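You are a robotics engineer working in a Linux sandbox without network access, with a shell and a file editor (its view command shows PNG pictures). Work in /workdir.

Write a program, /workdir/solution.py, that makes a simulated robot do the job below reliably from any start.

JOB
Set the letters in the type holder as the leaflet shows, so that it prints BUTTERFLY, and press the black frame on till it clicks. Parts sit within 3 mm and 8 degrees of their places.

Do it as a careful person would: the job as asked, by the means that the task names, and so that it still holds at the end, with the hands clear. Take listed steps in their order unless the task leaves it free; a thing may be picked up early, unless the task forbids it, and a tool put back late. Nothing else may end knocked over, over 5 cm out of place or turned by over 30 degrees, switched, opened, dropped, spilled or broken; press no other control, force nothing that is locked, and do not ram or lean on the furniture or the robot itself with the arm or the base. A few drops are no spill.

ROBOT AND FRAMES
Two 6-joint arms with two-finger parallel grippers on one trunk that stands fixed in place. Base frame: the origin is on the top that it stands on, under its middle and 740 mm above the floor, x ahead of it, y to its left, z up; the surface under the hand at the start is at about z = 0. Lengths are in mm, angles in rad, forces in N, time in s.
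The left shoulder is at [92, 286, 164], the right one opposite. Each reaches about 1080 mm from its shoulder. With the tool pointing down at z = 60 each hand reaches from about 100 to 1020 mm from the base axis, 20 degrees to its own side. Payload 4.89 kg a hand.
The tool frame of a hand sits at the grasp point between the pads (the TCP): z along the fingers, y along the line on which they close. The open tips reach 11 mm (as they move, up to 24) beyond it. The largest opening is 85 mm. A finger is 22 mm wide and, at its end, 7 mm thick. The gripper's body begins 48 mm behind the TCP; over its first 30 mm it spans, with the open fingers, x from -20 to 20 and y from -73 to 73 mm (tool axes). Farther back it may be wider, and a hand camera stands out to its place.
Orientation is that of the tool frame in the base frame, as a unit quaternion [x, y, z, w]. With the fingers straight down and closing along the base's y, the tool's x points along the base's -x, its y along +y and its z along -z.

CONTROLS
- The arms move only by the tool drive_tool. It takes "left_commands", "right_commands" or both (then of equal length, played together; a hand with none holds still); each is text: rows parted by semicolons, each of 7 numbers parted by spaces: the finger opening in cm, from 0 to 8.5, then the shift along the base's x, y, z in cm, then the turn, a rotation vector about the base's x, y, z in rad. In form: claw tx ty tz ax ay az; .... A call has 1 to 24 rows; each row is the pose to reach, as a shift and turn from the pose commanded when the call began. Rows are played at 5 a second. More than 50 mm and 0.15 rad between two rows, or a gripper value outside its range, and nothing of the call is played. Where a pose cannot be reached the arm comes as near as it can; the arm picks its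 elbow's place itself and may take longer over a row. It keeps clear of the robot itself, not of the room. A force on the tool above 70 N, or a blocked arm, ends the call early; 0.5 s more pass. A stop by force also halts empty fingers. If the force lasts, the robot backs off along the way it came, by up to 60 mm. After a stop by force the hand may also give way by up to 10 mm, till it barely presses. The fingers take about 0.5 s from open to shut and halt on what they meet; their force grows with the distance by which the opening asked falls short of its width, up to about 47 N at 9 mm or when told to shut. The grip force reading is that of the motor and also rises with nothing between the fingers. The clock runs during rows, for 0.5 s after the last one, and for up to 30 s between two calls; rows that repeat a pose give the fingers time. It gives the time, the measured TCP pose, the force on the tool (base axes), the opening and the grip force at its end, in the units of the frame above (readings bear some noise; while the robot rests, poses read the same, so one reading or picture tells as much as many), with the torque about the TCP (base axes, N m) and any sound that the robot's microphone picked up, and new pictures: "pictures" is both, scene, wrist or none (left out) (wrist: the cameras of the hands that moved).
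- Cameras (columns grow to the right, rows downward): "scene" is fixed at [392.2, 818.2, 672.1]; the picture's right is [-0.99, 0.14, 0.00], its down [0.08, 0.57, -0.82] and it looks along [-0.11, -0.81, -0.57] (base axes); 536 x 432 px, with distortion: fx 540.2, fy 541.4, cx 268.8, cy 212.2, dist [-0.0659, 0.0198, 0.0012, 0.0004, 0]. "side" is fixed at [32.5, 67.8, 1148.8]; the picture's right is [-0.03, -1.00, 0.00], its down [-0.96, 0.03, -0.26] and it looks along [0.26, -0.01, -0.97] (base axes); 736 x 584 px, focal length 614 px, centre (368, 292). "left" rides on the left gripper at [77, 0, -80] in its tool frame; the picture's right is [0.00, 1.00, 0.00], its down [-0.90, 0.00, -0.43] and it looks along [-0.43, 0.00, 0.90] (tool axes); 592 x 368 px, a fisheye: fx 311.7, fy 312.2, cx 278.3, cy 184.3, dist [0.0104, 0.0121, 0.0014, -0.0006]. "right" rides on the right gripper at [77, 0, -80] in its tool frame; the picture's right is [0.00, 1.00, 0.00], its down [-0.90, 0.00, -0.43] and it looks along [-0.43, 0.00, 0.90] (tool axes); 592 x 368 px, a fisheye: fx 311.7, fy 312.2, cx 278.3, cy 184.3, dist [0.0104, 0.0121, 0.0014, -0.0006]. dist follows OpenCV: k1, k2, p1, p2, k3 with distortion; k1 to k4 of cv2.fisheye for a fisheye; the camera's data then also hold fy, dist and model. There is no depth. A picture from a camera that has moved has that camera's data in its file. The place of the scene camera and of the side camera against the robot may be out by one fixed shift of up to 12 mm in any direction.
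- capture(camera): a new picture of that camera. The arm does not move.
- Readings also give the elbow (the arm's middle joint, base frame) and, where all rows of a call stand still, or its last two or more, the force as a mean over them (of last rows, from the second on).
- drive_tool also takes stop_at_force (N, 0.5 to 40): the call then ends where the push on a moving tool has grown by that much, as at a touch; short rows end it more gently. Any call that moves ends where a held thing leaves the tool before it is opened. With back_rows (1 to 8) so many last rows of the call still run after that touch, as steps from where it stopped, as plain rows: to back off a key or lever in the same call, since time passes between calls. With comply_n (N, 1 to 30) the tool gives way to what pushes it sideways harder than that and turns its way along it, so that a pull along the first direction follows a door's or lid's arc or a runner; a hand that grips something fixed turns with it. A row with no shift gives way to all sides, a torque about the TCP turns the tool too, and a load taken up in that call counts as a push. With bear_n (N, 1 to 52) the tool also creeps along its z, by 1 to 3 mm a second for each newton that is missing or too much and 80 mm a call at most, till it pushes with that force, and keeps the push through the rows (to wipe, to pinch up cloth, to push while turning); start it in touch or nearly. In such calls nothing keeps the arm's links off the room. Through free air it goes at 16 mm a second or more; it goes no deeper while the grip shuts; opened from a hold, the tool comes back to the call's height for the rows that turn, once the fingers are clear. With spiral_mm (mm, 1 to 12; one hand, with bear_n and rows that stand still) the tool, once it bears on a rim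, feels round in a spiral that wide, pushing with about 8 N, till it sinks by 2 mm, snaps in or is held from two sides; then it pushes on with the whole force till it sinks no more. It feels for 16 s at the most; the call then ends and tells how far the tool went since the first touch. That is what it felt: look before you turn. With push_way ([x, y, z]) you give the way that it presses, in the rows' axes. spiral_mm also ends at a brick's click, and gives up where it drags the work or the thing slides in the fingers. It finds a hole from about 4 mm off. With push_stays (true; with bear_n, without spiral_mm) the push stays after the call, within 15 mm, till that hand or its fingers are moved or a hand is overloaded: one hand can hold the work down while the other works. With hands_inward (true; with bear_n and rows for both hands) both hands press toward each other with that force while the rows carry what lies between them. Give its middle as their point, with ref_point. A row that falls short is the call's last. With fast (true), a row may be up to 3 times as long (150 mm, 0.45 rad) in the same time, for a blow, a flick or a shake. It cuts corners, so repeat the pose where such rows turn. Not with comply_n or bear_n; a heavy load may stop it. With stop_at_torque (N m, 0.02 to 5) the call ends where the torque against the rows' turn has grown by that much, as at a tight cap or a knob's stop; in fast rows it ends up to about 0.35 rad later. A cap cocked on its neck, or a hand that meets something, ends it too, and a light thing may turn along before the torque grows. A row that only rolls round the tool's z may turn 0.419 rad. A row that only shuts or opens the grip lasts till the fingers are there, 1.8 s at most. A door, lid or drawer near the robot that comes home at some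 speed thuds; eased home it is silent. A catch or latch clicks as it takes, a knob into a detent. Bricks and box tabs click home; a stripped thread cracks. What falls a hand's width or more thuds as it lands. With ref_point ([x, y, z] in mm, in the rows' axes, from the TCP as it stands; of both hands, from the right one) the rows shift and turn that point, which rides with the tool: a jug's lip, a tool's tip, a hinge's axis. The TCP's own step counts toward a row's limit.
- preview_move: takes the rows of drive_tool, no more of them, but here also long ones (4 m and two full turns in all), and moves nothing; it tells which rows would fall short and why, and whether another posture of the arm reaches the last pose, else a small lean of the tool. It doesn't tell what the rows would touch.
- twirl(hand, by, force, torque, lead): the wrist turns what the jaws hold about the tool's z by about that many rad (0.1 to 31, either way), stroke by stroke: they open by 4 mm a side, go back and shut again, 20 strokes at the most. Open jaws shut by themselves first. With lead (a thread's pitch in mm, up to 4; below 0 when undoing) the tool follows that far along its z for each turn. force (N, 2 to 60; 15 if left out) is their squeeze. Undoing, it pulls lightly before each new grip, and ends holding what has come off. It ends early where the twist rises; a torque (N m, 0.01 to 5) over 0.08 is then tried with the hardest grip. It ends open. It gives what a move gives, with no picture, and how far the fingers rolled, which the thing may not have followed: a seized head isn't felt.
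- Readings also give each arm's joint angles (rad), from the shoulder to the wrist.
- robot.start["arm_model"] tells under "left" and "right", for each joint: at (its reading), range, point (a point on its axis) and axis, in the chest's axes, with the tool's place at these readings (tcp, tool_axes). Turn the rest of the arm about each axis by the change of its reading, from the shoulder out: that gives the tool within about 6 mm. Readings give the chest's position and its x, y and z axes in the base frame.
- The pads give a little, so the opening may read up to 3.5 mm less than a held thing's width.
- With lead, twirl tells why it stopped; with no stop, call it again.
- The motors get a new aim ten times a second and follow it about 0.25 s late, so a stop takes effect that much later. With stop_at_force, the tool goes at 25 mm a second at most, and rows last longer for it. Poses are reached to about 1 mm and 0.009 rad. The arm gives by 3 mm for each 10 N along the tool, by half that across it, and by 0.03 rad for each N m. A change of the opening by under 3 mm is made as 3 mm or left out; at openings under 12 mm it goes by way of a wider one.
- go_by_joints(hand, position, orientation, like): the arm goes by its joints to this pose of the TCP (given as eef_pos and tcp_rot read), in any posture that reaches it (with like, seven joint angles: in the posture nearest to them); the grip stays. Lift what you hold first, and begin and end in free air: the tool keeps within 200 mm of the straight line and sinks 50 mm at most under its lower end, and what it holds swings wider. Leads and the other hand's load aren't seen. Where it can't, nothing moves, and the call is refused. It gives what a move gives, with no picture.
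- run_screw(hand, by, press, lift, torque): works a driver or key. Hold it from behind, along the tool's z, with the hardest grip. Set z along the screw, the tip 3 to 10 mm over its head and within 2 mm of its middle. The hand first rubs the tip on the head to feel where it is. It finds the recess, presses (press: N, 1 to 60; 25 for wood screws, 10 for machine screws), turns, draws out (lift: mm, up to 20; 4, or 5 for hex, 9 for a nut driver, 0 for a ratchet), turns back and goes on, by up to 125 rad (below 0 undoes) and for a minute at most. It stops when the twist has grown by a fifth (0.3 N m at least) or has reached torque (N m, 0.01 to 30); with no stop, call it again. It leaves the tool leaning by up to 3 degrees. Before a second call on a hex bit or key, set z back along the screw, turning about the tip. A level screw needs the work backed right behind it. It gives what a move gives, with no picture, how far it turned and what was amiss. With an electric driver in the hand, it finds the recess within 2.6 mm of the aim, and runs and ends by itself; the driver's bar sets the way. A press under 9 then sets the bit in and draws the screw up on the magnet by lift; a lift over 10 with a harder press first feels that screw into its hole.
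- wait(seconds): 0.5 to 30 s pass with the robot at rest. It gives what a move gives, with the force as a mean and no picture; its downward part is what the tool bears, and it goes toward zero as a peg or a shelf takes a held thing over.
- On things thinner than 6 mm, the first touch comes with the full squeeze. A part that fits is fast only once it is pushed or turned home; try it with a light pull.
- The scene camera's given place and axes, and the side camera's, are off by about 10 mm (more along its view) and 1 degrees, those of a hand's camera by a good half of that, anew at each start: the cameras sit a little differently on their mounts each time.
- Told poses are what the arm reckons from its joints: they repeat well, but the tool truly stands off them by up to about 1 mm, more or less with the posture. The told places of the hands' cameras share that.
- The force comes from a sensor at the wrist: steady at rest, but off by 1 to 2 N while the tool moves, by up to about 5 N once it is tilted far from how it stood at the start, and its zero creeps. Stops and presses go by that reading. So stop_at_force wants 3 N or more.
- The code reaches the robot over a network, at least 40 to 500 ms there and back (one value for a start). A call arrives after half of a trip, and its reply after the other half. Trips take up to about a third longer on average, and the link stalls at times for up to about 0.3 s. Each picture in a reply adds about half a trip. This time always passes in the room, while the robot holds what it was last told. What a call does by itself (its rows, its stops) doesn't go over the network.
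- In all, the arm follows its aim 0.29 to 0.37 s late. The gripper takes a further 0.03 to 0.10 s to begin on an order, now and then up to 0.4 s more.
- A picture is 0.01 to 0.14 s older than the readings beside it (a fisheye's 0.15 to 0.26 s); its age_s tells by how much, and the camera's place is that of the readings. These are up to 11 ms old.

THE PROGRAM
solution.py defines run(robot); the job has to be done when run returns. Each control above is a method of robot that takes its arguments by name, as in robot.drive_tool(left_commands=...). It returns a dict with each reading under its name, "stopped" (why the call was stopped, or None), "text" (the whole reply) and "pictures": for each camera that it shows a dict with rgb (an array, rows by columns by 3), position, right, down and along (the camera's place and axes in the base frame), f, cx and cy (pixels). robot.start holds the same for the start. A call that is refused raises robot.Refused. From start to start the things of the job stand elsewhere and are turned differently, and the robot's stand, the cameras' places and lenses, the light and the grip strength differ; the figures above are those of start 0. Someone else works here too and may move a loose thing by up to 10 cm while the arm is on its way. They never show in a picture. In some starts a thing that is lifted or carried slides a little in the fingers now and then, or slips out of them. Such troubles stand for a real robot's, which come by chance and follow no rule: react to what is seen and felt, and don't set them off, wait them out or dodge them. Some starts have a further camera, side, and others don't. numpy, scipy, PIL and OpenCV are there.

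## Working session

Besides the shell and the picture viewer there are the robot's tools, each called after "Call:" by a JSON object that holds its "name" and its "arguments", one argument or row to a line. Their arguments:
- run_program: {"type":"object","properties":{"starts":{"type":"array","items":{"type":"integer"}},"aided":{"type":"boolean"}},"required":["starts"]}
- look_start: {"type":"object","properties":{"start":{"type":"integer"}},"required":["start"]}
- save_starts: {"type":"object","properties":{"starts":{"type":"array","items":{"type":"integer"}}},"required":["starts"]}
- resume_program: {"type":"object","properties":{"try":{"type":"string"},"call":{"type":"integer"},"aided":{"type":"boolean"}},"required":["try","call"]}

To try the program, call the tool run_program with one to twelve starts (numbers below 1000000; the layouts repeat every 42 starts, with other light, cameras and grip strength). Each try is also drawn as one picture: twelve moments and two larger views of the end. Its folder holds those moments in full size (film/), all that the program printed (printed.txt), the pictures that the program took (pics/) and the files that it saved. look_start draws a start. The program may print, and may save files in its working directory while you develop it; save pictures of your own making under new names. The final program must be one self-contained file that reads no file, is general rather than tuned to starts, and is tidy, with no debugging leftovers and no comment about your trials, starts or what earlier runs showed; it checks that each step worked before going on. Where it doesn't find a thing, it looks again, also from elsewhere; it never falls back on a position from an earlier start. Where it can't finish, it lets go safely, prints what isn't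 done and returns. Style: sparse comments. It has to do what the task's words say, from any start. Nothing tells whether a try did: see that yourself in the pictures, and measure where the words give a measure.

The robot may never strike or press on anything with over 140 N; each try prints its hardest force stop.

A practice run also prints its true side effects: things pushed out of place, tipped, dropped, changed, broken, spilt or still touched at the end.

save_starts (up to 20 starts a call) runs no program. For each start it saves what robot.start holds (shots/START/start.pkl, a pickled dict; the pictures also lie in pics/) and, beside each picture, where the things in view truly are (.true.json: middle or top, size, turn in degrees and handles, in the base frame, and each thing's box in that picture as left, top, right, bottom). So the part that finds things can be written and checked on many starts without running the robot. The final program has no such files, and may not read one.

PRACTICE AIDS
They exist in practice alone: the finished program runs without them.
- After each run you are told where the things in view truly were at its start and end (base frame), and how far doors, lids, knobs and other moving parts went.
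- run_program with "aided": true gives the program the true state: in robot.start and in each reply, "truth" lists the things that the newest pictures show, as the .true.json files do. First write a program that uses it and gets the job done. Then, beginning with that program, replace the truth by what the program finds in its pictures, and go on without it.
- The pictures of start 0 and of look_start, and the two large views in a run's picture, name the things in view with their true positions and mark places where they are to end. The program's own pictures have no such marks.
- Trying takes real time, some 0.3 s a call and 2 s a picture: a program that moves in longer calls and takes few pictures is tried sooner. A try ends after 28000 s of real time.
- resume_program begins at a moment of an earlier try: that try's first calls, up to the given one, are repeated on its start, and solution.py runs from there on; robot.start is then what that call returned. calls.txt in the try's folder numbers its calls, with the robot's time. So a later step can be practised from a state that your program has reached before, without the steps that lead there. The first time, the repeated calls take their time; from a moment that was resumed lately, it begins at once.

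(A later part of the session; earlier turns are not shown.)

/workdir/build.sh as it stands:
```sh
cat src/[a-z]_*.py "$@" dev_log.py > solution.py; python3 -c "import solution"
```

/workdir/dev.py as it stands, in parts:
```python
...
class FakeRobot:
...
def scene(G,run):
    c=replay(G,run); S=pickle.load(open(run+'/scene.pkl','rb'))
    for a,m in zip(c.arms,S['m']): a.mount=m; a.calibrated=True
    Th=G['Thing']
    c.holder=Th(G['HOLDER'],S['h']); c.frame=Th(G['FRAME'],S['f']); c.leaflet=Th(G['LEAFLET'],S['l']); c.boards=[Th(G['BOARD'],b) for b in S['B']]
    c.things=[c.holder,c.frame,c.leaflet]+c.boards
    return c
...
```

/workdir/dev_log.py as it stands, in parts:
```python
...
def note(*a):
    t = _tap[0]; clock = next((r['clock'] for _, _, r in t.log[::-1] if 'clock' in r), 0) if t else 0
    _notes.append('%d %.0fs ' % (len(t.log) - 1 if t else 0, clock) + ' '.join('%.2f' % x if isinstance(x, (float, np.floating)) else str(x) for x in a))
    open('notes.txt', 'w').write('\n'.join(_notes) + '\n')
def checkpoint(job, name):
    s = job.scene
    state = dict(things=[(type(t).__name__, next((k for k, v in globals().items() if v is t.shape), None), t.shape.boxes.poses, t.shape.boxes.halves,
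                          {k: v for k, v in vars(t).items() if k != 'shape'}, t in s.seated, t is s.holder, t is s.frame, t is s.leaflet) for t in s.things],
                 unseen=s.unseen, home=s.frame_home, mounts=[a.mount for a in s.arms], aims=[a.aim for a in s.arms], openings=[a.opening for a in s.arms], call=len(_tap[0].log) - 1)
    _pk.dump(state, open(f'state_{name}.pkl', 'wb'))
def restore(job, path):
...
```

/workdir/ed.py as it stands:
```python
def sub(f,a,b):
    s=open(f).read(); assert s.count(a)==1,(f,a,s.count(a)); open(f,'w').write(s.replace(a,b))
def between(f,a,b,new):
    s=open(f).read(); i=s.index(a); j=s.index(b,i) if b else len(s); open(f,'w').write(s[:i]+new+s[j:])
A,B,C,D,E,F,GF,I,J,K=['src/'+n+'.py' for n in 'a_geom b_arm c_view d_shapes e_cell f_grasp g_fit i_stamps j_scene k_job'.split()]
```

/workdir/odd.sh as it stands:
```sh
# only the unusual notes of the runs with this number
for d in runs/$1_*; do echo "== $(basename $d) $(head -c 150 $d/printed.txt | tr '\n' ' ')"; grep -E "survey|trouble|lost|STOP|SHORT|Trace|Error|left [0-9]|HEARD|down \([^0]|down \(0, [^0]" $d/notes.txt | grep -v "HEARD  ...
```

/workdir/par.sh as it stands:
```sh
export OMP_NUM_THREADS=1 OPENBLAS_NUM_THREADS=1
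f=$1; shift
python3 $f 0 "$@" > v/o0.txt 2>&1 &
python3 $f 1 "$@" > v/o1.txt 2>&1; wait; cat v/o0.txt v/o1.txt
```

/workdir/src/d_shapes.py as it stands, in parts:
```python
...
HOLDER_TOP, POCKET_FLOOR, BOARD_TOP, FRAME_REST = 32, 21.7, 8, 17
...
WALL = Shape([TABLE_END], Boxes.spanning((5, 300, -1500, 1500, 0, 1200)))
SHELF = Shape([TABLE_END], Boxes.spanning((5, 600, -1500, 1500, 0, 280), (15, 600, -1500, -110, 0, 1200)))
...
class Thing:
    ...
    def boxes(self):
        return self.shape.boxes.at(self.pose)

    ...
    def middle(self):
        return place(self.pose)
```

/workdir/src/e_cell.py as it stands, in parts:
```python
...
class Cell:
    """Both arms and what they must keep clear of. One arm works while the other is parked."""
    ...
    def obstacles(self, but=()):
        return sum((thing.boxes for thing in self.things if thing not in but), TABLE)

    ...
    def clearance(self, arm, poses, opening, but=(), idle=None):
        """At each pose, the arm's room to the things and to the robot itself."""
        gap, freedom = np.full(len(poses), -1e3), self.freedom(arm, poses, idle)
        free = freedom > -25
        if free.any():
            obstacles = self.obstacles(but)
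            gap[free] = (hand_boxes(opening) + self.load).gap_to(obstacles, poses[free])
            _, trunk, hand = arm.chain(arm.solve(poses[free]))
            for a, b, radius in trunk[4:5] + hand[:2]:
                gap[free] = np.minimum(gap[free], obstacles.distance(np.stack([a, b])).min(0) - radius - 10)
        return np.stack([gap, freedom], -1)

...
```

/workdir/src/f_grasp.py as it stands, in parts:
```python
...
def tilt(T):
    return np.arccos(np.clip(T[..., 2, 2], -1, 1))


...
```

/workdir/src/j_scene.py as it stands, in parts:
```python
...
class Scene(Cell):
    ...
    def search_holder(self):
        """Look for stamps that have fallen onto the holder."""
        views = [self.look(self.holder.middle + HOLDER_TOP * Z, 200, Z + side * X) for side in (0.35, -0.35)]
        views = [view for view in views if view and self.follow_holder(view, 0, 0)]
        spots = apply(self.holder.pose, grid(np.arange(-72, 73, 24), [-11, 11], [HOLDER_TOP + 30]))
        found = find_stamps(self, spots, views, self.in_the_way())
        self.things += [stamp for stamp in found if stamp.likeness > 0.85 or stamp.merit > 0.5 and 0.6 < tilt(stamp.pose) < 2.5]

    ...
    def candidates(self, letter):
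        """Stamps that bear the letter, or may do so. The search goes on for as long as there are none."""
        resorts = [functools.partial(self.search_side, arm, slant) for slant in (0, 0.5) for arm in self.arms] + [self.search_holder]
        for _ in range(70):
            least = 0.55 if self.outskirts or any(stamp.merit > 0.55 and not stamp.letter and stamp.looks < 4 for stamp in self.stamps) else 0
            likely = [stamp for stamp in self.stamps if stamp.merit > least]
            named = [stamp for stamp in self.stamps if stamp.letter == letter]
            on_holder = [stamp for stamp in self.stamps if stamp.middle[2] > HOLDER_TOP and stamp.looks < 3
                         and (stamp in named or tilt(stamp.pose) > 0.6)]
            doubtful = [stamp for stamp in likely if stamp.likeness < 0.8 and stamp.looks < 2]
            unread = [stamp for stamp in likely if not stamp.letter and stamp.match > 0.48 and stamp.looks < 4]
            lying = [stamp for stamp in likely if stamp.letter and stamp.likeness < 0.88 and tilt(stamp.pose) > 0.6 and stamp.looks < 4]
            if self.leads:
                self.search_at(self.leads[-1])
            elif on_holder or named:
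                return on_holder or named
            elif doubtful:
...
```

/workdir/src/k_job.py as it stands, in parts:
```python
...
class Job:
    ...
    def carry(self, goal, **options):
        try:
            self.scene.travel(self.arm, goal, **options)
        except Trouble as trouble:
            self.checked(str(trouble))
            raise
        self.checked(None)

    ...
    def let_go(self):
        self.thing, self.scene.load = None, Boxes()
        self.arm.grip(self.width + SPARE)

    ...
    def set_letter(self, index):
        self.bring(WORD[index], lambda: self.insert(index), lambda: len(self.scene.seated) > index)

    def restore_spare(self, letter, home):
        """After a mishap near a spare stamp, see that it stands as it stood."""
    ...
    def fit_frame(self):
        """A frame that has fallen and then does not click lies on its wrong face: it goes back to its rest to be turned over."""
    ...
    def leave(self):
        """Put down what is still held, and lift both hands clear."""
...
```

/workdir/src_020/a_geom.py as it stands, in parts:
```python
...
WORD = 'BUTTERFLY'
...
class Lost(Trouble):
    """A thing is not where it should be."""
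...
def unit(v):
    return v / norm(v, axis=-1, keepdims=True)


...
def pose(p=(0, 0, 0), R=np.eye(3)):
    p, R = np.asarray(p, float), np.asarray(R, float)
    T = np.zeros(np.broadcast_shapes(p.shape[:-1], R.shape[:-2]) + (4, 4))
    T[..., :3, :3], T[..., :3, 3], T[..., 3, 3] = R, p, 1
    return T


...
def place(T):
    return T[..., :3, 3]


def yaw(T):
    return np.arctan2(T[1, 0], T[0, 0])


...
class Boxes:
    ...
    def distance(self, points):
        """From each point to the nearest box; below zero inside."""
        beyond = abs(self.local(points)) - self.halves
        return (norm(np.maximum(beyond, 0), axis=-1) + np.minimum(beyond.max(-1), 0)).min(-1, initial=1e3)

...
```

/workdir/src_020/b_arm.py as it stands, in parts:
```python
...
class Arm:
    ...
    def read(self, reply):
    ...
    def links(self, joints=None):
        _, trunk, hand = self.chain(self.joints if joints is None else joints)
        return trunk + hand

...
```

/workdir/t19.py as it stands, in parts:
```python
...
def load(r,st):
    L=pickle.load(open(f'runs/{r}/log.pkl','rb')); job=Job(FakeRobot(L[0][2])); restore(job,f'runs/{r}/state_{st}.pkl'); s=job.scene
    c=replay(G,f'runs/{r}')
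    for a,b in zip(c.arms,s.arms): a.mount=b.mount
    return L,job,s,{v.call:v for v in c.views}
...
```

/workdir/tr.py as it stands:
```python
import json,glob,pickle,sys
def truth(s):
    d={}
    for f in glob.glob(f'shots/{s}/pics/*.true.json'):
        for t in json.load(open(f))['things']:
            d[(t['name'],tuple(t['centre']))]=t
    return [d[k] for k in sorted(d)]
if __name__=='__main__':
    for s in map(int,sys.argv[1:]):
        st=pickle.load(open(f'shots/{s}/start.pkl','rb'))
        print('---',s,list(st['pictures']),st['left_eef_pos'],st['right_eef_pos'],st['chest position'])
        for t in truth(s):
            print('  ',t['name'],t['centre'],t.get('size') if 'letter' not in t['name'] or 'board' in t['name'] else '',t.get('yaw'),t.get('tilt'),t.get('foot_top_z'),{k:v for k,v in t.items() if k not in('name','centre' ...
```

```bash
cd /workdir && python3 - <<'E'
from ed import *
sub(J,"stamp.merit > 0.5 and 0.6 < tilt","stamp.merit > 0.56 and 0.6 < tilt")
sub(J,'''        for _ in range(70):
            least''','''        for _ in range(70):
            for stamp in self.stamps:
                if stamp.middle[2] > HOLDER_TOP and stamp.looks > 2:
                    self.things.remove(stamp)
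            least''')
sub(J,'''stamp.middle[2] > HOLDER_TOP and stamp.looks < 3
                         and (stamp in named or tilt(stamp.pose) > 0.6)]''','''stamp.middle[2] > HOLDER_TOP and (stamp in named or tilt(stamp.pose) > 0.6)]''')
E
cat > x_drop.py <<'E'


RUNS = {'031_start140': (5, (30, 85)), '031_start154': (6, (130, 300)), '031_start178': (7, (100, 250))}
def run(robot):
    job = Job(robot)
    for name, (seed, spread) in RUNS.items():
        st = _pk.load(open(f'/workdir/runs/{name}/state_s.pkl', 'rb'))
        if norm(place(st['aims'][0]) - place(job.scene.left.tcp)) < 2: break
    print(name); restore(job, f'/workdir/runs/{name}/state_s.pkl')
    spares = {stamp.letter: stamp.pose for stamp in job.scene.stamps if stamp.likeness > 0.85 and stamp.letter not in WORD}
    rng = np.random.default_rng(seed); dropped = set(); plain = job.insert
    def insert(index):
        if index not in dropped:
            dropped.add(index)
            try: job.carry(job.scene.holder.pose @ pose([rng.uniform(-spread[1], spread[1]), rng.uniform(-spread[0], spread[0]), 90]) @ inv(job.held))
            except NoWay: pass
            where = place(job.arm.tcp); job.mishaps.append(where); job.let_go(); note('DROP', index, where)
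            raise Lost(where)
        plain(index)
    job.insert = insert
    try:
        for index in range(len(WORD)):
            job.set_letter(index); checkpoint(job, index)
        job.fit_frame()
        for letter, home in spares.items():
            job.restore_spare(letter, home)
        print('done')
    except Trouble as trouble:
        print(trouble, index)
    job.leave()
E
bash build.sh x_drop.py; for r in 031_start140 031_start154 031_start178; do grep survey runs/$r/notes.txt | cut -c1-20; done
```

```text
35 110s survey [267.
32 91s survey [316.6
43 149s survey [317.
```

Call:
{"name": "resume_program", "arguments": {
  "try": "031_start140",
  "call": 35
}}

```text
start 140: the program ran to its end; ended at 1248 s after 382 calls; force stops 0; side effects: none; picture: runs/034_start140/film.png
truly, at the start (base frame, mm): letter b stamp middle [376.0, 316.0, 23.0], turned 177.0 degrees; letter u stamp middle [186.0, -348.0, 23.0], turned -8.0 degrees; letter t stamp middle [146.0, 89.0, 15.0], turned 103.0 degrees; letter t stamp middle [445.0, -364.0, 15.0], turned 38.0 degrees; letter e stamp middle [423.0, 165.0, 23.0], turned 35.0 degrees; letter r stamp middle [235.0, 283.0, 23.0], turned 17.0 degrees; letter f stamp middle [178.0, -168.0, 23.0], turned 168.0 degrees; letter l stamp middle [91.0, 115.0, 15.0], turned 43.0 degrees; letter y stamp middle [432.0, 321.0, 23.0], turned 79.0 degrees; clamp frame middle [372.0, -307.0, 21.0], turned -96.0 degrees; stamp leaflet middle [577.0, -47.0, 133.0], turned -90.0 degrees; floral fabric middle [337.0, 480.0, 24.0], its own corners [[270.0, 570.0, 5.0], [211.0, 474.0, 0.0], [350.0, 391.0, 26.0], [460.0, 393.0, 1.0]], 23% lying open; letter a stamp middle [333.0, 283.0, 23.0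], turned -92.0 degrees; type holder middle [267.0, -47.0, 16.0], turned -90.0 degrees; letter p stamp middle [329.0, 143.0, 23.0], turned -85.0 degrees; letter v stamp middle [284.0, -237.0, 23.0], turned -91.0 degrees
truly, at the end (base frame, mm): letter b stamp middle [267.0, -115.0, 37.0], turned -91.0 degrees; letter u stamp middle [267.0, -99.0, 37.0], turned -90.0 degrees; letter t stamp middle [267.0, -64.0, 37.0], turned -91.0 degrees; letter t stamp middle [267.0, -82.0, 37.0], turned -90.0 degrees; letter e stamp middle [267.0, -47.0, 37.0], turned -90.0 degrees; letter r stamp middle [267.0, -29.0, 37.0], turned -89.0 degrees; letter f stamp middle [267.0, -13.0, 37.0], turned -90.0 degrees; letter l stamp middle [267.0, 5.0, 37.0], turned -90.0 degrees; letter y stamp middle [267.0, 22.0, 37.0], turned -90.0 degrees; clamp frame middle [267.0, -47.0, 36.0], turned -90.0 degrees; letter v stamp middle [284.0, -237.0, 23.0], turned -91.0 degrees; type board middle [292.0, -298.0, 9.0], turned -96.0 degrees; type holder middle [267.0, -47.0, 16.0], turned -90.0 degrees; stamp leaflet middle [577.0, -47.0, 133.0], turned -90.0 degrees
031_start140
done
calls 383 real 1293 cpu 271
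```

Call:
{"name": "resume_program", "arguments": {
  "try": "031_start154",
  "call": 32
}}

```text
start 154: the program ran to its end; ended at 1088 s after 363 calls; force stops 0; side effects: none; picture: runs/035_start154/film.png
truly, at the start (base frame, mm): letter b stamp middle [473.0, 201.0, 23.0], turned -178.0 degrees; letter u stamp middle [237.0, -338.0, 23.0], turned -155.0 degrees; letter t stamp middle [242.0, 330.0, 23.0], turned -164.0 degrees; letter t stamp middle [301.0, -176.0, 23.0], turned 150.0 degrees; letter e stamp middle [475.0, 400.0, 7.0], turned -114.0 degrees; letter r stamp middle [242.0, 251.0, 23.0], turned -44.0 degrees; letter f stamp middle [156.0, -158.0, 15.0], turned -33.0 degrees; letter l stamp middle [276.0, 293.0, 23.0], turned -163.0 degrees; letter y stamp middle [322.0, 113.0, 7.0], turned 0.0 degrees; clamp frame middle [433.0, -272.0, 21.0], turned -92.0 degrees; stamp leaflet middle [613.0, 57.0, 133.0], turned -89.0 degrees; floral fabric middle [387.0, 530.0, 24.0], its own corners [[320.0, 620.0, 5.0], [261.0, 524.0, 0.0], [400.0, 441.0, 26.0], [510.0, 443.0, 1.0]], 23% lying open; type holder middle [317.0, 3.0, 16.0], turned -90.0 degrees; letter p stamp middle [354.0, 184.0, 23.0], turned -87.0 degrees; letter a stamp middle [365.0, 324.0, 23.0], turned -94.0 degrees; letter v stamp middle [341.0, -209.0, 23.0], turned -87.0 degrees
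truly, at the end (base frame, mm): letter b stamp middle [317.0, -66.0, 37.0], turned -90.0 degrees; letter u stamp middle [317.0, -48.0, 37.0], turned -90.0 degrees; letter t stamp middle [316.0, -31.0, 37.0], turned -90.0 degrees; letter t stamp middle [316.0, -14.0, 37.0], turned -90.0 degrees; letter e stamp middle [316.0, 3.0, 37.0], turned -90.0 degrees; letter r stamp middle [316.0, 20.0, 37.0], turned -91.0 degrees; letter f stamp middle [316.0, 37.0, 37.0], turned -90.0 degrees; letter l stamp middle [317.0, 55.0, 37.0], turned -90.0 degrees; letter y stamp middle [317.0, 72.0, 37.0], turned -90.0 degrees; clamp frame middle [317.0, 3.0, 36.0], turned -90.0 degrees; letter a stamp middle [365.0, 324.0, 23.0], turned -94.0 degrees; letter board middle [360.0, 254.0, 4.0], turned -94.0 degrees; letter p stamp middle [354.0, 184.0, 23.0], turned -87.0 degrees; floral fabric middle [387.0, 530.0, 24.0], its own corners [[320.0, 620.0, 5.0], [261.0, 524.0, 0.0], [400.0, 441.0, 26.0], [510.0, 443.0, 1.0]], 23% lying open; type holder middle [317.0, 3.0, 16.0], turned -90.0 degrees; stamp leaflet middle [613.0, 57.0, 133.0], turned -89.0 degrees
031_start154
done
calls 364 real 1108 cpu 188
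```

Call:
{"name": "resume_program", "arguments": {
  "try": "031_start178",
  "call": 43
}}

```text
start 178: the program ran to its end; ended at 2790 s after 887 calls; force stops 0; side effects: none; picture: runs/036_start178/film.png
truly, at the start (base frame, mm): letter b stamp middle [423.0, 392.0, 23.0], turned -32.0 degrees; letter u stamp middle [276.0, -320.0, 23.0], turned -58.0 degrees; letter t stamp middle [218.0, 358.0, 7.0], turned 3.0 degrees; letter t stamp middle [504.0, -134.0, 7.0], turned 25.0 degrees; letter e stamp middle [391.0, 314.0, 23.0], turned 2.0 degrees; letter r stamp middle [144.0, 142.0, 15.0], turned -89.0 degrees; letter f stamp middle [205.0, -205.0, 7.0], turned -103.0 degrees; letter l stamp middle [94.0, 198.0, 15.0], turned 166.0 degrees; letter y stamp middle [339.0, 138.0, 7.0], turned 35.0 degrees; clamp frame middle [441.0, -222.0, 21.0], turned -86.0 degrees; floral fabric middle [387.0, 530.0, 24.0], its own corners [[320.0, 620.0, 5.0], [261.0, 524.0, 0.0], [400.0, 441.0, 26.0], [510.0, 443.0, 1.0]], 23% lying open; letter a stamp middle [376.0, 351.0, 23.0], turned -98.0 degrees; stamp leaflet middle [629.0, -2.0, 133.0], turned -89.0 degrees; letter board middle [366.0, 282.0, 4.0], turned -98.0 degrees; letter p stamp middle [357.0, 213.0, 23.0], turned -91.0 degrees; type holder middle [317.0, 3.0, 16.0], turned -90.0 degrees
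truly, at the end (base frame, mm): letter b stamp middle [308.0, -67.0, 37.0], turned -90.0 degrees; letter u stamp middle [308.0, -49.0, 37.0], turned -90.0 degrees; letter t stamp middle [308.0, -32.0, 37.0], turned -90.0 degrees; letter t stamp middle [308.0, -15.0, 37.0], turned -90.0 degrees; letter e stamp middle [308.0, 2.0, 37.0], turned -91.0 degrees; letter r stamp middle [308.0, 19.0, 37.0], turned -91.0 degrees; letter f stamp middle [308.0, 37.0, 37.0], turned -90.0 degrees; letter l stamp middle [308.0, 54.0, 37.0], turned -90.0 degrees; letter y stamp middle [339.0, 138.0, 7.0], turned 35.0 degrees; clamp frame middle [442.0, -225.0, 21.0], turned -87.0 degrees; type holder middle [308.0, 2.0, 16.0], turned -90.0 degrees; letter v stamp middle [344.0, -171.0, 23.0], turned -82.0 degrees; letter p stamp middle [357.0, 213.0, 23.0], turned -91.0 degrees; type board middle [362.0, -231.0, 9.0], turned -87.0 degrees; letter board middle [367.0, 282.0, 4.0], turned -98.0 degrees
031_start154
no stamp Y is to be seen 8
calls 888 real 2763 cpu 723
```

```bash
cd /workdir; for r in 034 035; do grep -E "trouble|STOP|SHORT|Trace|Error|down \([^0]|down \(0, [^0]" runs/${r}_*/notes.txt | sed 's/  */ /g' | cut -c1-100 | head -20; echo; done; grep -h -A1 "down (0, 0)" runs/03[145]*/notes.txt | grep "down (0, 0)" | awk '{print $(NF)}' | tr -d ']' | awk '{n++; if ($1>4.5) c++} END {print n, c}'; bash build.sh
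```

```text
377 1237s STOP stopped in row 1 (right hand): the held thing left the tool; the commanded pose is no

75 328s STOP stopped in row 7 (left hand): the arm was blocked (forearm on something outside); the c
77 331s trouble stopped in row 7 (left hand): the arm was blocked (forearm on something outside); th

75 4
```

Call:
{"name": "run_program", "arguments": {
  "starts": [220,198,146,120,121,122]
}}

```text
start 220: the program ran to its end; ended at 704 s after 262 calls; force stops 0; side effects: none; picture: runs/037_start220/film.png
truly, at the start (base frame, mm): letter b stamp middle [423.0, 392.0, 23.0], turned -32.0 degrees; letter u stamp middle [276.0, -320.0, 23.0], turned -58.0 degrees; letter t stamp middle [218.0, 358.0, 7.0], turned 3.0 degrees; letter t stamp middle [504.0, -134.0, 7.0], turned 25.0 degrees; letter e stamp middle [391.0, 314.0, 23.0], turned 2.0 degrees; letter r stamp middle [144.0, 142.0, 15.0], turned -89.0 degrees; letter f stamp middle [205.0, -205.0, 7.0], turned -103.0 degrees; letter l stamp middle [94.0, 198.0, 15.0], turned 166.0 degrees; letter y stamp middle [339.0, 138.0, 7.0], turned 35.0 degrees; clamp frame middle [441.0, -222.0, 21.0], turned -86.0 degrees; stamp leaflet middle [629.0, -2.0, 133.0], turned -89.0 degrees; floral fabric middle [387.0, 530.0, 24.0], its own corners [[320.0, 620.0, 5.0], [261.0, 524.0, 0.0], [400.0, 441.0, 26.0], [510.0, 443.0, 1.0]], 23% lying open; letter a stamp middle [376.0, 351.0, 23.0], turned -98.0 degrees; type holder middle [317.0, 3.0, 16.0], turned -90.0 degrees; letter v stamp middle [342.0, -169.0, 23.0], turned -81.0 degrees; letter board middle [366.0, 282.0, 4.0], turned -98.0 degrees
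truly, at the end (base frame, mm): letter b stamp middle [318.0, -65.0, 37.0], turned -90.0 degrees; letter u stamp middle [318.0, -47.0, 37.0], turned -90.0 degrees; letter t stamp middle [317.0, -13.0, 37.0], turned -90.0 degrees; letter t stamp middle [317.0, -31.0, 37.0], turned -90.0 degrees; letter e stamp middle [317.0, 4.0, 37.0], turned -90.0 degrees; letter r stamp middle [317.0, 21.0, 37.0], turned -90.0 degrees; letter f stamp middle [317.0, 38.0, 37.0], turned -90.0 degrees; letter l stamp middle [317.0, 55.0, 37.0], turned -90.0 degrees; letter y stamp middle [317.0, 73.0, 37.0], turned -90.0 degrees; clamp frame middle [317.0, 4.0, 36.0], turned -90.0 degrees; type holder middle [317.0, 4.0, 16.0], turned -90.0 degrees; letter v stamp middle [342.0, -169.0, 23.0], turned -81.0 degrees; letter p stamp middle [357.0, 213.0, 23.0], turned -91.0 degrees; type board middle [361.0, -228.0, 9.0], turned -86.0 degrees; stamp leaflet middle [629.0, -2.0, 133.0], turned -89.0 degrees; letter board middle [366.0, 282.0, 4.0], turned -98.0 degrees
BUTTERFLY is set, and the frame has clicked on.
calls 263 real 870 cpu 113

start 198: the program ran to its end; ended at 581 s after 188 calls; force stops 0; side effects: none; picture: runs/037_start198/film.png
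truly, at the start (base frame, mm): letter b stamp middle [454.0, 201.0, 23.0], turned 55.0 degrees; letter u stamp middle [287.0, -370.0, 23.0], turned -64.0 degrees; letter t stamp middle [256.0, 338.0, 23.0], turned -84.0 degrees; letter t stamp middle [362.0, -333.0, 23.0], turned 155.0 degrees; letter e stamp middle [428.0, 418.0, 7.0], turned 94.0 degrees; letter r stamp middle [224.0, 167.0, 23.0], turned -148.0 degrees; letter f stamp middle [170.0, -185.0, 15.0], turned -53.0 degrees; letter l stamp middle [262.0, 386.0, 23.0], turned 169.0 degrees; letter y stamp middle [411.0, 234.0, 23.0], turned 42.0 degrees; clamp frame middle [437.0, -252.0, 21.0], turned -90.0 degrees; stamp leaflet middle [632.0, 27.0, 133.0], turned -90.0 degrees; type holder middle [317.0, 3.0, 16.0], turned -90.0 degrees; letter p stamp middle [356.0, 196.0, 23.0], turned -92.0 degrees; floral fabric middle [387.0, 530.0, 23.0], its own corners [[320.0, 620.0, 5.0], [261.0, 524.0, 0.0], [407.0, 440.0, 25.0], [514.0, 449.0, 3.0]], 22% lying open; letter a stamp middle [376.0, 334.0, 23.0], turned -99.0 degrees; letter board middle [366.0, 265.0, 4.0], turned -99.0 degrees
truly, at the end (base frame, mm): letter b stamp middle [317.0, -65.0, 37.0], turned -90.0 degrees; letter u stamp middle [317.0, -48.0, 37.0], turned -89.0 degrees; letter t stamp middle [317.0, -14.0, 37.0], turned -90.0 degrees; letter t stamp middle [317.0, -31.0, 37.0], turned -90.0 degrees; letter e stamp middle [317.0, 4.0, 37.0], turned -90.0 degrees; letter r stamp middle [317.0, 20.0, 37.0], turned -90.0 degrees; letter f stamp middle [317.0, 38.0, 37.0], turned -89.0 degrees; letter l stamp middle [317.0, 55.0, 37.0], turned -90.0 degrees; letter y stamp middle [317.0, 72.0, 37.0], turned -89.0 degrees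; clamp frame middle [317.0, 3.0, 36.0], turned -90.0 degrees; type holder middle [317.0, 3.0, 16.0], turned -90.0 degrees; letter p stamp middle [356.0, 196.0, 23.0], turned -92.0 degrees; letter v stamp middle [342.0, -192.0, 23.0], turned -85.0 degrees; type board middle [357.0, -252.0, 9.0], turned -90.0 degrees; stamp leaflet middle [632.0, 27.0, 133.0], turned -90.0 degrees; letter board middle [366.0, 265.0, 4.0], turned -99.0 degrees
BUTTERFLY is set, and the frame has clicked on.
calls 189 real 725 cpu 85

start 146: the program ran to its end; ended at 454 s after 179 calls; force stops 0; side effects: none; picture: runs/037_start146/film.png
truly, at the start (base frame, mm): letter b stamp middle [395.0, 219.0, 23.0], turned -122.0 degrees; letter u stamp middle [254.0, -455.0, 23.0], turned 66.0 degrees; letter t stamp middle [268.0, 131.0, 23.0], turned -164.0 degrees; letter t stamp middle [375.0, -223.0, 15.0], turned 158.0 degrees; letter e stamp middle [309.0, 138.0, 23.0], turned -112.0 degrees; letter r stamp middle [145.0, 39.0, 15.0], turned 104.0 degrees; letter f stamp middle [193.0, -296.0, 15.0], turned 171.0 degrees; letter l stamp middle [237.0, 201.0, 23.0], turned -6.0 degrees; letter y stamp middle [446.0, 53.0, 23.0], turned -125.0 degrees; clamp frame middle [460.0, -357.0, 21.0], turned -90.0 degrees; stamp leaflet middle [627.0, -97.0, 133.0], turned -90.0 degrees; floral fabric middle [387.0, 430.0, 24.0], its own corners [[320.0, 520.0, 5.0], [261.0, 424.0, 0.0], [400.0, 341.0, 26.0], [510.0, 343.0, 1.0]], 23% lying open; letter a stamp middle [353.0, 226.0, 23.0], turned -95.0 degrees; letter v stamp middle [365.0, -297.0, 23.0], turned -85.0 degrees; type holder middle [317.0, -97.0, 16.0], turned -90.0 degrees; letter board middle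 [346.0, 157.0, 4.0], turned -95.0 degrees
truly, at the end (base frame, mm): letter b stamp middle [317.0, -165.0, 37.0], turned -90.0 degrees; letter u stamp middle [317.0, -148.0, 37.0], turned -90.0 degrees; letter t stamp middle [317.0, -131.0, 37.0], turned -90.0 degrees; letter t stamp middle [317.0, -114.0, 37.0], turned -90.0 degrees; letter e stamp middle [316.0, -97.0, 37.0], turned -90.0 degrees; letter r stamp middle [316.0, -80.0, 37.0], turned -90.0 degrees; letter f stamp middle [316.0, -62.0, 37.0], turned -89.0 degrees; letter l stamp middle [316.0, -45.0, 37.0], turned -90.0 degrees; letter y stamp middle [317.0, -28.0, 37.0], turned -90.0 degrees; clamp frame middle [317.0, -97.0, 36.0], turned -90.0 degrees; type holder middle [317.0, -97.0, 16.0], turned -90.0 degrees; letter p stamp middle [339.0, 87.0, 23.0], turned -88.0 degrees; letter v stamp middle [365.0, -297.0, 23.0], turned -85.0 degrees; stamp leaflet middle [627.0, -97.0, 133.0], turned -90.0 degrees; letter board middle [346.0, 157.0, 4.0], turned -95.0 degrees; type board middle [380.0, -357.0, 9.0], turned -90.0 degrees
BUTTERFLY is set, and the frame has clicked on.
calls 180 real 599 cpu 73

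start 120: the program ran to its end; ended at 549 s after 232 calls; force stops 0; side effects: none; picture: runs/037_start120/film.png
truly, at the start (base frame, mm): letter b stamp middle [325.0, 55.0, 23.0], turned -113.0 degrees; letter u stamp middle [216.0, -354.0, 23.0], turned 23.0 degrees; letter t stamp middle [174.0, 17.0, 15.0], turned 9.0 degrees; letter t stamp middle [305.0, -410.0, 23.0], turned 17.0 degrees; letter e stamp middle [498.0, 156.0, 23.0], turned 141.0 degrees; letter r stamp middle [275.0, 149.0, 23.0], turned -126.0 degrees; letter f stamp middle [237.0, -234.0, 23.0], turned -114.0 degrees; letter l stamp middle [268.0, 315.0, 7.0], turned 141.0 degrees; letter y stamp middle [428.0, 45.0, 23.0], turned -80.0 degrees; clamp frame middle [423.0, -361.0, 21.0], turned -96.0 degrees; stamp leaflet middle [631.0, -120.0, 133.0], turned -90.0 degrees; letter v stamp middle [334.0, -292.0, 23.0], turned -91.0 degrees; type holder middle [317.0, -97.0, 16.0], turned -90.0 degrees; type board middle [343.0, -353.0, 9.0], turned -96.0 degrees; floral fabric middle [387.0, 430.0, 24.0], its own corners [[320.0, 520.0, 5.0], [261.0, 424.0, 0.0], [400.0, 341.0, 26.0], [510.0, 343.0, 1.0]], 23% lying open; letter a stamp middle [377.0, 226.0, 23.0], turned -91.0 degrees
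truly, at the end (base frame, mm): letter b stamp middle [316.0, -165.0, 37.0], turned -90.0 degrees; letter u stamp middle [316.0, -149.0, 37.0], turned -90.0 degrees; letter t stamp middle [316.0, -114.0, 37.0], turned -90.0 degrees; letter t stamp middle [316.0, -131.0, 37.0], turned -90.0 degrees; letter e stamp middle [316.0, -97.0, 37.0], turned -89.0 degrees; letter r stamp middle [317.0, -80.0, 37.0], turned -89.0 degrees; letter f stamp middle [317.0, -63.0, 37.0], turned -89.0 degrees; letter l stamp middle [317.0, -45.0, 37.0], turned -91.0 degrees; letter y stamp middle [317.0, -28.0, 37.0], turned -90.0 degrees; clamp frame middle [317.0, -97.0, 36.0], turned -91.0 degrees; type holder middle [317.0, -97.0, 16.0], turned -90.0 degrees; letter p stamp middle [375.0, 86.0, 23.0], turned -84.0 degrees; letter v stamp middle [334.0, -292.0, 23.0], turned -91.0 degrees; stamp leaflet middle [631.0, -120.0, 133.0], turned -90.0 degrees; type board middle [343.0, -353.0, 9.0], turned -96.0 degrees; letter board middle [376.0, 156.0, 4.0], turned -91.0 degrees
BUTTERFLY is set, and the frame has clicked on.
calls 233 real 698 cpu 88

start 121: the program ran to its end; ended at 512 s after 201 calls; force stops 0; side effects: none; picture: runs/037_start121/film.png
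truly, at the start (base frame, mm): letter b stamp middle [435.0, 135.0, 23.0], turned -21.0 degrees; letter u stamp middle [182.0, -290.0, 23.0], turned 80.0 degrees; letter t stamp middle [110.0, 113.0, 15.0], turned 77.0 degrees; letter t stamp middle [447.0, -319.0, 15.0], turned 145.0 degrees; letter e stamp middle [371.0, 127.0, 23.0], turned -42.0 degrees; letter r stamp middle [236.0, 104.0, 23.0], turned -115.0 degrees; letter f stamp middle [172.0, -190.0, 7.0], turned -168.0 degrees; letter l stamp middle [187.0, 326.0, 23.0], turned 69.0 degrees; letter y stamp middle [250.0, 177.0, 23.0], turned -133.0 degrees; clamp frame middle [375.0, -349.0, 21.0], turned -104.0 degrees; stamp leaflet middle [573.0, -47.0, 133.0], turned -92.0 degrees; floral fabric middle [337.0, 480.0, 24.0], its own corners [[270.0, 570.0, 5.0], [211.0, 474.0, 0.0], [350.0, 391.0, 26.0], [460.0, 393.0, 1.0]], 23% lying open; letter a stamp middle [307.0, 278.0, 23.0], turned -90.0 degrees; letter board middle [307.0, 208.0, 4.0], turned -90.0 degrees; type holder middle [267.0, -47.0, 16.0], turned -90.0 degrees; letter p stamp middle [307.0, 138.0, 23.0], turned -83.0 degrees
truly, at the end (base frame, mm): letter b stamp middle [265.0, -115.0, 37.0], turned -90.0 degrees; letter u stamp middle [265.0, -98.0, 37.0], turned -90.0 degrees; letter t stamp middle [265.0, -81.0, 37.0], turned -90.0 degrees; letter t stamp middle [265.0, -64.0, 37.0], turned -90.0 degrees; letter e stamp middle [266.0, -46.0, 37.0], turned -90.0 degrees; letter r stamp middle [265.0, -30.0, 37.0], turned -90.0 degrees; letter f stamp middle [266.0, -12.0, 37.0], turned -90.0 degrees; letter l stamp middle [266.0, 5.0, 37.0], turned -90.0 degrees; letter y stamp middle [266.0, 22.0, 37.0], turned -90.0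 degrees; clamp frame middle [266.0, -47.0, 36.0], turned -90.0 degrees; type holder middle [266.0, -47.0, 16.0], turned -90.0 degrees; letter p stamp middle [307.0, 138.0, 23.0], turned -83.0 degrees; letter v stamp middle [297.0, -267.0, 23.0], turned -99.0 degrees; stamp leaflet middle [573.0, -47.0, 133.0], turned -92.0 degrees; letter board middle [307.0, 208.0, 4.0], turned -90.0 degrees; type board middle [297.0, -329.0, 9.0], turned -104.0 degrees
BUTTERFLY is set, and the frame has clicked on.
calls 202 real 670 cpu 80

start 122: the program ran to its end; ended at 529 s after 193 calls; force stops 0; side effects: none; picture: runs/037_start122/film.png
truly, at the start (base frame, mm): letter b stamp middle [407.0, 159.0, 23.0], turned 164.0 degrees; letter u stamp middle [75.0, -274.0, 15.0], turned 157.0 degrees; letter t stamp middle [189.0, 334.0, 23.0], turned -171.0 degrees; letter t stamp middle [375.0, -174.0, 15.0], turned 71.0 degrees; letter e stamp middle [421.0, -39.0, 15.0], turned -163.0 degrees; letter r stamp middle [110.0, 164.0, 15.0], turned 157.0 degrees; letter f stamp middle [220.0, -174.0, 15.0], turned -144.0 degrees; letter l stamp middle [178.0, 176.0, 23.0], turned -19.0 degrees; letter y stamp middle [337.0, 159.0, 23.0], turned 37.0 degrees; clamp frame middle [390.0, -332.0, 21.0], turned -91.0 degrees; stamp leaflet middle [558.0, -56.0, 133.0], turned -90.0 degrees; floral fabric middle [336.0, 480.0, 24.0], its own corners [[270.0, 570.0, 5.0], [211.0, 474.0, 0.0], [350.0, 391.0, 26.0], [460.0, 393.0, 1.0]], 23% lying open; letter a stamp middle [298.0, 284.0, 23.0], turned -90.0 degrees; type holder middle [267.0, -47.0, 16.0], turned -90.0 degrees; letter p stamp middle [298.0, 144.0, 23.0], turned -83.0 degrees; letter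 board middle [298.0, 214.0, 4.0], turned -90.0 degrees
truly, at the end (base frame, mm): letter b stamp middle [267.0, -116.0, 37.0], turned -90.0 degrees; letter u stamp middle [268.0, -99.0, 37.0], turned -90.0 degrees; letter t stamp middle [268.0, -64.0, 37.0], turned -90.0 degrees; letter t stamp middle [267.0, -81.0, 37.0], turned -90.0 degrees; letter e stamp middle [268.0, -47.0, 37.0], turned -90.0 degrees; letter r stamp middle [267.0, -30.0, 37.0], turned -89.0 degrees; letter f stamp middle [267.0, -13.0, 37.0], turned -90.0 degrees; letter l stamp middle [267.0, 5.0, 37.0], turned -90.0 degrees; letter y stamp middle [267.0, 22.0, 37.0], turned -90.0 degrees; clamp frame middle [267.0, -47.0, 36.0], turned -90.0 degrees; type holder middle [267.0, -47.0, 16.0], turned -90.0 degrees; letter p stamp middle [298.0, 144.0, 23.0], turned -83.0 degrees; letter v stamp middle [296.0, -270.0, 23.0], turned -86.0 degrees; stamp leaflet middle [558.0, -56.0, 133.0], turned -90.0 degrees; letter board middle [298.0, 214.0, 4.0], turned -90.0 degrees; type board middle [310.0, -330.0, 9.0], turned -91.0 degrees
BUTTERFLY is set, and the frame has clicked on.
calls 194 real 689 cpu 80
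```

```bash
cd /workdir; bash odd.sh 037 100 8; grep -B6 -A4 "STOP" runs/035_start154/notes.txt | sed 's/  */ /g' | cut -c1-140; grep -h "blocked" runs/0[23]*/notes.txt | grep STOP | wc -l; grep -l "blocked" runs/0[23]*/notes.txt; cat > t37.py <<'E'
from t19 import *
L,job,s,V=load('035_start154',1) if 0 else load('031_start154','s')
L=pickle.load(open('runs/035_start154/log.pkl','rb'))
for i in range(73,78):
    n,k,r=L[i]
    if 'left_eef_pos' in r: print(i,n,r['left_eef_pos'],np.round(r['left_joint angles'],2),r['left_elbow'],r['left_force'])
r=L[75][2]; print(r['text'][:400])
a=s.left; a.read(r)
for p,q,rad in a.links(): print(p,q,rad,s.obstacles().distance(np.array([p,(p+q)/2,q])).round()-rad)
print(s.leaflet.middle,yaw(s.leaflet.pose))
for t in s.things:
    if t.shape in (WALL,SHELF): print(t.shape is WALL,t.middle,yaw(t.pose))
E
python3 t37.py
```

```text
== 037_start120 BUTTERFLY is set, and the frame has clicked on. calls 233 real 698 cpu 88 
32 90s survey [316.8 -96.69 -0.09] [ 423.31 -360.13 16.64] True TBPAVFTYURE? P A V
117 317s down (-0.9, 0) [-0.94 0.06 10.89]
126 326s down (0, -0.9) [-0.51 -0.81 11.29]
134 336s down (-1.5, 0.7) [-1.2 0.1 2.72]
156 380s trouble no clear way for the arm
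160 382s trouble no clear way for the arm
164 386s trouble no clear way for the arm
== 037_start121 BUTTERFLY is set, and the frame has clicked on. calls 202 real 670 cpu 80 
29 87s survey [266.93 -46.97 -0.02] [ 374. -348.43 16.96] True VRATYPBUTLE? V A P
64 197s down (-0.9, 0) [-0.92 -0.21 2.65]
== 037_start122 BUTTERFLY is set, and the frame has clicked on. calls 194 real 689 cpu 80 
29 91s survey [267.45 -46.97 -0. ] [ 389.61 -332.25 16.93] True YVATFEPBLRTU V A P
166 472s down (-0.9, 0) [-0.33 -0.66 0.49]
191 527s STOP stopped in row 1 (right hand): the held thing left the tool; the commanded pose is now
== 037_start146 BUTTERFLY is set, and the frame has clicked on. calls 180 real 599 cpu 73 
31 90s survey [317.01 -96.89 -0.04] [ 460.28 -356.92 16.66] True AYPRTTBVULEF A P V
130 342s down (-0.9, 0) [-0.96 -0.59 1.34]
== 037_start198 BUTTERFLY is set, and the frame has clicked on. calls 189 real 725 cpu 85 
33 103s survey [317.44 2.99 -0.07] [ 437.45 -252.55 16.83] True ABVYTTPRUL?F A V P
== 037_start220 BUTTERFLY is set, and the frame has clicked on. calls 263 real 870 cpu 113 
33 96s survey [317.56 3.24 -0.05] [ 441.45 -222.01 16.81] True VAPTERBUL??? V A P
169 475s down (-0.9, 0) [-0.81 -0.44 8.9 ]
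65 299s hold [0.67 0.68] [ 0.26 -0.82 -0.22 0.03 0.01 0.01]
67 304s put [-0.12 0.33 -0.18]
70 309s search U ?321,113:0.65 E474,399:0.74 ?429,240:0.56
71 313s search U ?321,113:0.65 E474,399:0.74 U429,240:0.91
71 313s > U [429.81 240.69 15.02] 90 ('left', 0.7, np.int64(3576), 0) [430. 240. 23.5]
74 324s seen U 0.65 0.91 [-0.19 -0.24 -0.01 -0. 0. 0. ]
75 328s STOP stopped in row 7 (left hand): the arm was blocked (forearm on something outside); the comm
77 331s trouble stopped in row 7 (left hand): the arm was blocked (forearm on something outside); the commanded pose is now the measured one
79 334s search U ?321,113:0.65 E474,399:0.74 U429,240:0.89
79 334s > U [429.51 240.59 15.01] 90 ('left', 0.7, np.int64(3520), 0) [430. 240. 23.5]
81 343s seen U 0.52 0.91 [ 0.1 -0.35 -0. 0. -0. -0.01]
3
runs/023_start103/notes.txt
runs/023_start95/notes.txt
runs/035_start154/notes.txt
73 drive_tool [299.5, -39.8, 220.3] [ 0.83  0.07  0.    1.83  1.9   1.58 -1.09] [73.9, 394.0, 588.0] [0.5, 0.1, 0.9]
74 drive_tool [413.1, 231.5, 82.1] [ 0.63  0.5   0.    2.58  3.7   2.48 -2.31] [221.0, 293.1, 536.1] [1.9, -0.4, 1.1]
75 drive_tool [412.0, 234.8, 49.9] [ 0.63  0.65  0.    2.57  3.86  2.48 -2.32] [264.9, 263.0, 502.0] [2.1, -0.2, -0.1]
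76 drive_tool [411.9, 234.9, 50.0] [ 0.63  0.65  0.    2.57  3.86  2.48 -2.32] [264.9, 263.0, 502.0] [2.1, -0.2, -0.2]
77 drive_tool [411.6, 234.8, 99.6] [ 0.63  0.43  0.    2.59  3.65  2.48 -2.32] [200.1, 310.0, 550.0] [2.5, 0.0, -0.2]
clock: 328.0
left_eef_pos: [412.0, 234.8, 49.9]
left_tcp_rot: [0.837, 0.22, 0.485, -0.126]
left_force: [2.1, -0.2, -0.1]
left_torque: [-0.01, 0.13, 0.19]
left_finger_gap: 29.9
left_grip_force: 0.0
left_joint angles: [0.627, 0.653, 0.0, 2.574, 3.859, 2.477, -2.318]
left_elbow: [264.9, 263.0, 502.0]
right_eef_pos: [177.3, -146.1, 689.9]
right_tcp_rot: [0.39, 0.921, 0.0, -0.001]
right_force: [0.1, -0
[ 60. 420.  14.] [ 60. 420.  24.] 95 [-81. -76. -71.]
[ 60. 420.  64.] [ 60. 420. 177.] 97 [-33.  23.  80.]
[ 37.7  389.23 164.  ] [-20.38 309.06 164.  ] 95 [69. 69. 69.]
[-20.97 308.25 164.  ] [188.14 156.75 501.56] 68 [ 96. 262. 406.]
[257.37 252.3  501.56] [181.1  147.03 501.56] 75 [371. 391. 402.]
[265.   262.83 501.56] [237.92 282.45 110.99] 52 [387. 217.  24.]
[249.65 298.65 110.99] [163.4  179.61 110.99] 42 [33. 36. 69.]
[158.83 182.92 106.86] [225.47 134.63 167.11] 49 [ 58.  83. 110.]
[213.76 123.88 179.92] [351.51 200.99  89.35] 41 [132.  76.  12.]
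[337.01 241.    85.3 ] [378.12 167.75  85.45] 21 [49. 28. 30.]
[348.61 199.43 125.83] [370.27 211.68 169.2 ] 14 [ 75.  97. 119.]
[381.78 217.93  69.45] [417.36 237.85  46.06] 19 [27. 31. 19.]
[522.14  55.19  -0.05] 0.017096399246135277
True [ 317.01 -652.79   -0.  ] -1.562414165250165
False [316.39 683.25   0.  ] 1.5806908215018523
True [702.12  58.27  -0.04] 0.017096399246135277
```

```bash
cd /workdir && cat > t37.py <<'E'
from t19 import *
for run,src in ('023_start103',)*2,('023_start95',)*2,('035_start154','031_start154'):
    L0=pickle.load(open(f'runs/{run}/log.pkl','rb'))
    _,job,s,V=load(src,'s')
    for i,(n,k,r) in enumerate(L0):
        if 'blocked' in str(r.get('stopped')):
            a=s.left if 'left hand' in r['stopped'] else s.right; a.read(r); ln=a.links(); w1=ln[5][1]; el=ln[5][0]
            print(run,i,r['stopped'][30:100],'\n  w1',w1,'dir',unit(w1-el),'side',unit(ln[6][1]-ln[6][0]),'w2',ln[6][1])
            for t in s.things:
                d=t.boxes.distance(w1)
                if d<110: print('    ',getattr(t,'letter',''),t.middle,round(d),'local',np.array([unit(w1-el),unit(ln[6][1]-ln[6][0]),np.cross(unit(w1-el),unit(ln[6][1]-ln[6][0]))])@(t.middle+15.5*Z-w1))
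E
python3 t37.py; ls runs/035_start154/pics | sed -n 1,40p | tr '\n' ' '
```

```text
023_start103 138 the arm was blocked (forearm on something outside); the commanded pose 
  w1 [385.87 570.44 378.48] dir [ 0.76  0.37 -0.53] side [ 0.44 -0.9   0.  ] w2 [441.34 456.19 378.48]
      [317.54 582.95  -0.  ] 50 local [146.78 -41.1  336.67]
023_start95 63  the arm was blocked (arm near the robot's body); the commanded pose i 
  w1 [ 273.56 -317.74  308.18] dir [ 0.64  0.28 -0.71] side [-0.41  0.91  0.  ] w2 [ 222.12 -201.63  308.18]
035_start154 75 the arm was blocked (forearm on something outside); the commanded pose 
  w1 [237.92 282.45 110.99] dir [-0.07  0.05 -1.  ] side [-0.59 -0.81  0.  ] w2 [163.4  179.61 110.99]
      [358.82 254.03   0.07] 103 local [  85.3   -47.93 -122.31]
     L [275.54 293.52  23.44] 80 local [ 69.74 -31.04 -30.03]
     R [241.08 250.83  23.46] 76 local [ 69.97  23.75 -27.18]
     T [240.86 329.91  23.42] 82 local [ 73.98 -40.16  19.22]
045_left.json 045_left.png 048_right.json 048_right.png 057_right.json 057_right.png 059_right.json 059_right.png 060_right.json 060_right.png 064_right.json 064_right.png 069_right.json 069_right.png 077_right.json 077_right.png 083_right.json 083_right.png 085_right.json 085_right.png 090_right.json 090_right.png 094_left.json 094_left.png 101_left.json 101_left.png 103_left.json 103_left.png 104_left.json 104_left.png 106_left.json 106_left.png 107_left.json 107_left.png 109_left.json 109_left.png 112_left.json 112_left.png 114_left.json 114_left.png 
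```

```bash
cd /workdir && cat > t38.py <<'E'
from t19 import *
import glob
rows=[]
for d in sorted(glob.glob('runs/02[5-9]_*')+glob.glob('runs/03[0-7]_*')):
    try: L0=pickle.load(open(d+'/log.pkl','rb'))
    except Exception: continue
    c=Cell(FakeRobot(L0[0][2])); best=None
    for i,(n,k,r) in enumerate(L0):
        if 'left_eef_pos' in r:
            for a in c.arms:
                a.read(r); ln=a.links(); w1=ln[5][1]
                if best is None or w1[2]<best[0]: best=(round(w1[2]),d[5:],i,a.side,w1[:2].round().tolist(),unit(w1-ln[5][0]).round(2).tolist(),round(ln[7][1][2]),bool(r.get('stopped')))
    rows.append(best)
for b in sorted(rows)[:14]: print(b)
E
python3 t38.py; grep -E "> (R|L|T) " runs/035_start154/notes.txt | cut -c1-70
```

```text
(91, '031_start126', 107, 'right', [303.0, 91.0], [0.25, 0.51, -0.82], 149, False)
(93, '031_start178', 92, 'right', [302.0, 110.0], [0.25, 0.54, -0.8], 150, False)
(94, '026_start136', 107, 'right', [304.0, 112.0], [0.26, 0.55, -0.8], 151, False)
(94, '037_start220', 113, 'right', [303.0, 112.0], [0.26, 0.54, -0.8], 151, False)
(97, '030_start117', 93, 'right', [456.0, -90.0], [0.38, 0.31, -0.87], 165, False)
(99, '026_start130', 124, 'right', [248.0, 74.0], [0.19, 0.48, -0.86], 151, False)
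(103, '035_start154', 311, 'left', [239.0, 274.0], [-0.08, 0.06, -1.0], 156, False)
(107, '031_start154', 184, 'left', [239.0, 277.0], [-0.07, 0.05, -1.0], 160, False)
(112, '030_start115', 118, 'right', [335.0, -338.0], [0.07, 0.02, -1.0], 151, False)
(121, '034_start140', 108, 'right', [324.0, -357.0], [0.07, 0.01, -1.0], 153, True)
(125, '030_start119', 49, 'left', [315.0, 372.0], [0.05, -0.01, -1.0], 151, False)
(131, '027_start106', 84, 'right', [288.0, -376.0], [0.01, 0.0, -1.0], 188, False)
(154, '033_start142', 31, 'right', [293.0, -406.0], [0.11, 0.0, -0.99], 181, False)
(163, '025_start105', 42, 'left', [380.0, 325.0], [0.31, -0.09, -0.95], 214, False)
103 395s > T [ 300.62 -176.03   23.42] 0 ('right', 0.7, 'setting', 0) 
113 427s > T [240.86 329.91  23.42] 0 ('right', 0.7, 'setting', 0) Fal
128 475s > T [ 388.75 -300.35   15.  ] 90 ('right', 0.7, np.int64(1394
138 499s > T [429.81 -40.3    7.  ] 90 ('right', 0.7, np.int64(1683), 
150 529s > T [430.05 -39.93  15.5 ] 0 ('right', 0.7, 'setting', 0) Fal
160 565s > T [ 264.66 -106.24   15.5 ] 0 ('right', 0.7, 'setting', 0) 
213 708s > R [241.08 250.83  23.46] 0 ('right', 0.7, 'setting', 0) Fal
220 725s > R [408.59 271.24  23.5 ] 0 ('left', 0.7, 'setting', 0) Fals
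250 802s > L [275.54 293.52  23.44] 0 ('right', 0.7, 'setting', 0) Fal
261 836s > L [ 387.64 -193.09   23.5 ] 0 ('right', 0.7, 'setting', 0) 
```

```bash
cd /workdir && python3 - <<'E'
from ed import *
sub(E,'''            for a, b, radius in trunk[4:5] + hand[:2]:
''','''            elbow, wrist, radius = trunk[5]
            for a, b, radius in [trunk[4], (wrist, wrist + 28 * unit(wrist - elbow), radius), *hand[:2]]:
''')
E
cp v/plan.txt v/plan_old.txt; timeout 570 bash par.sh t_plan.py > v/plan.txt; diff v/plan_old.txt v/plan.txt
```

```text
6c6
< 26 u(179,-447 T0):r f17 k0 w14 l1.0 a201
---
> 26 u(179,-447 T0):r f15 k0 w14 l0.9 a179
```

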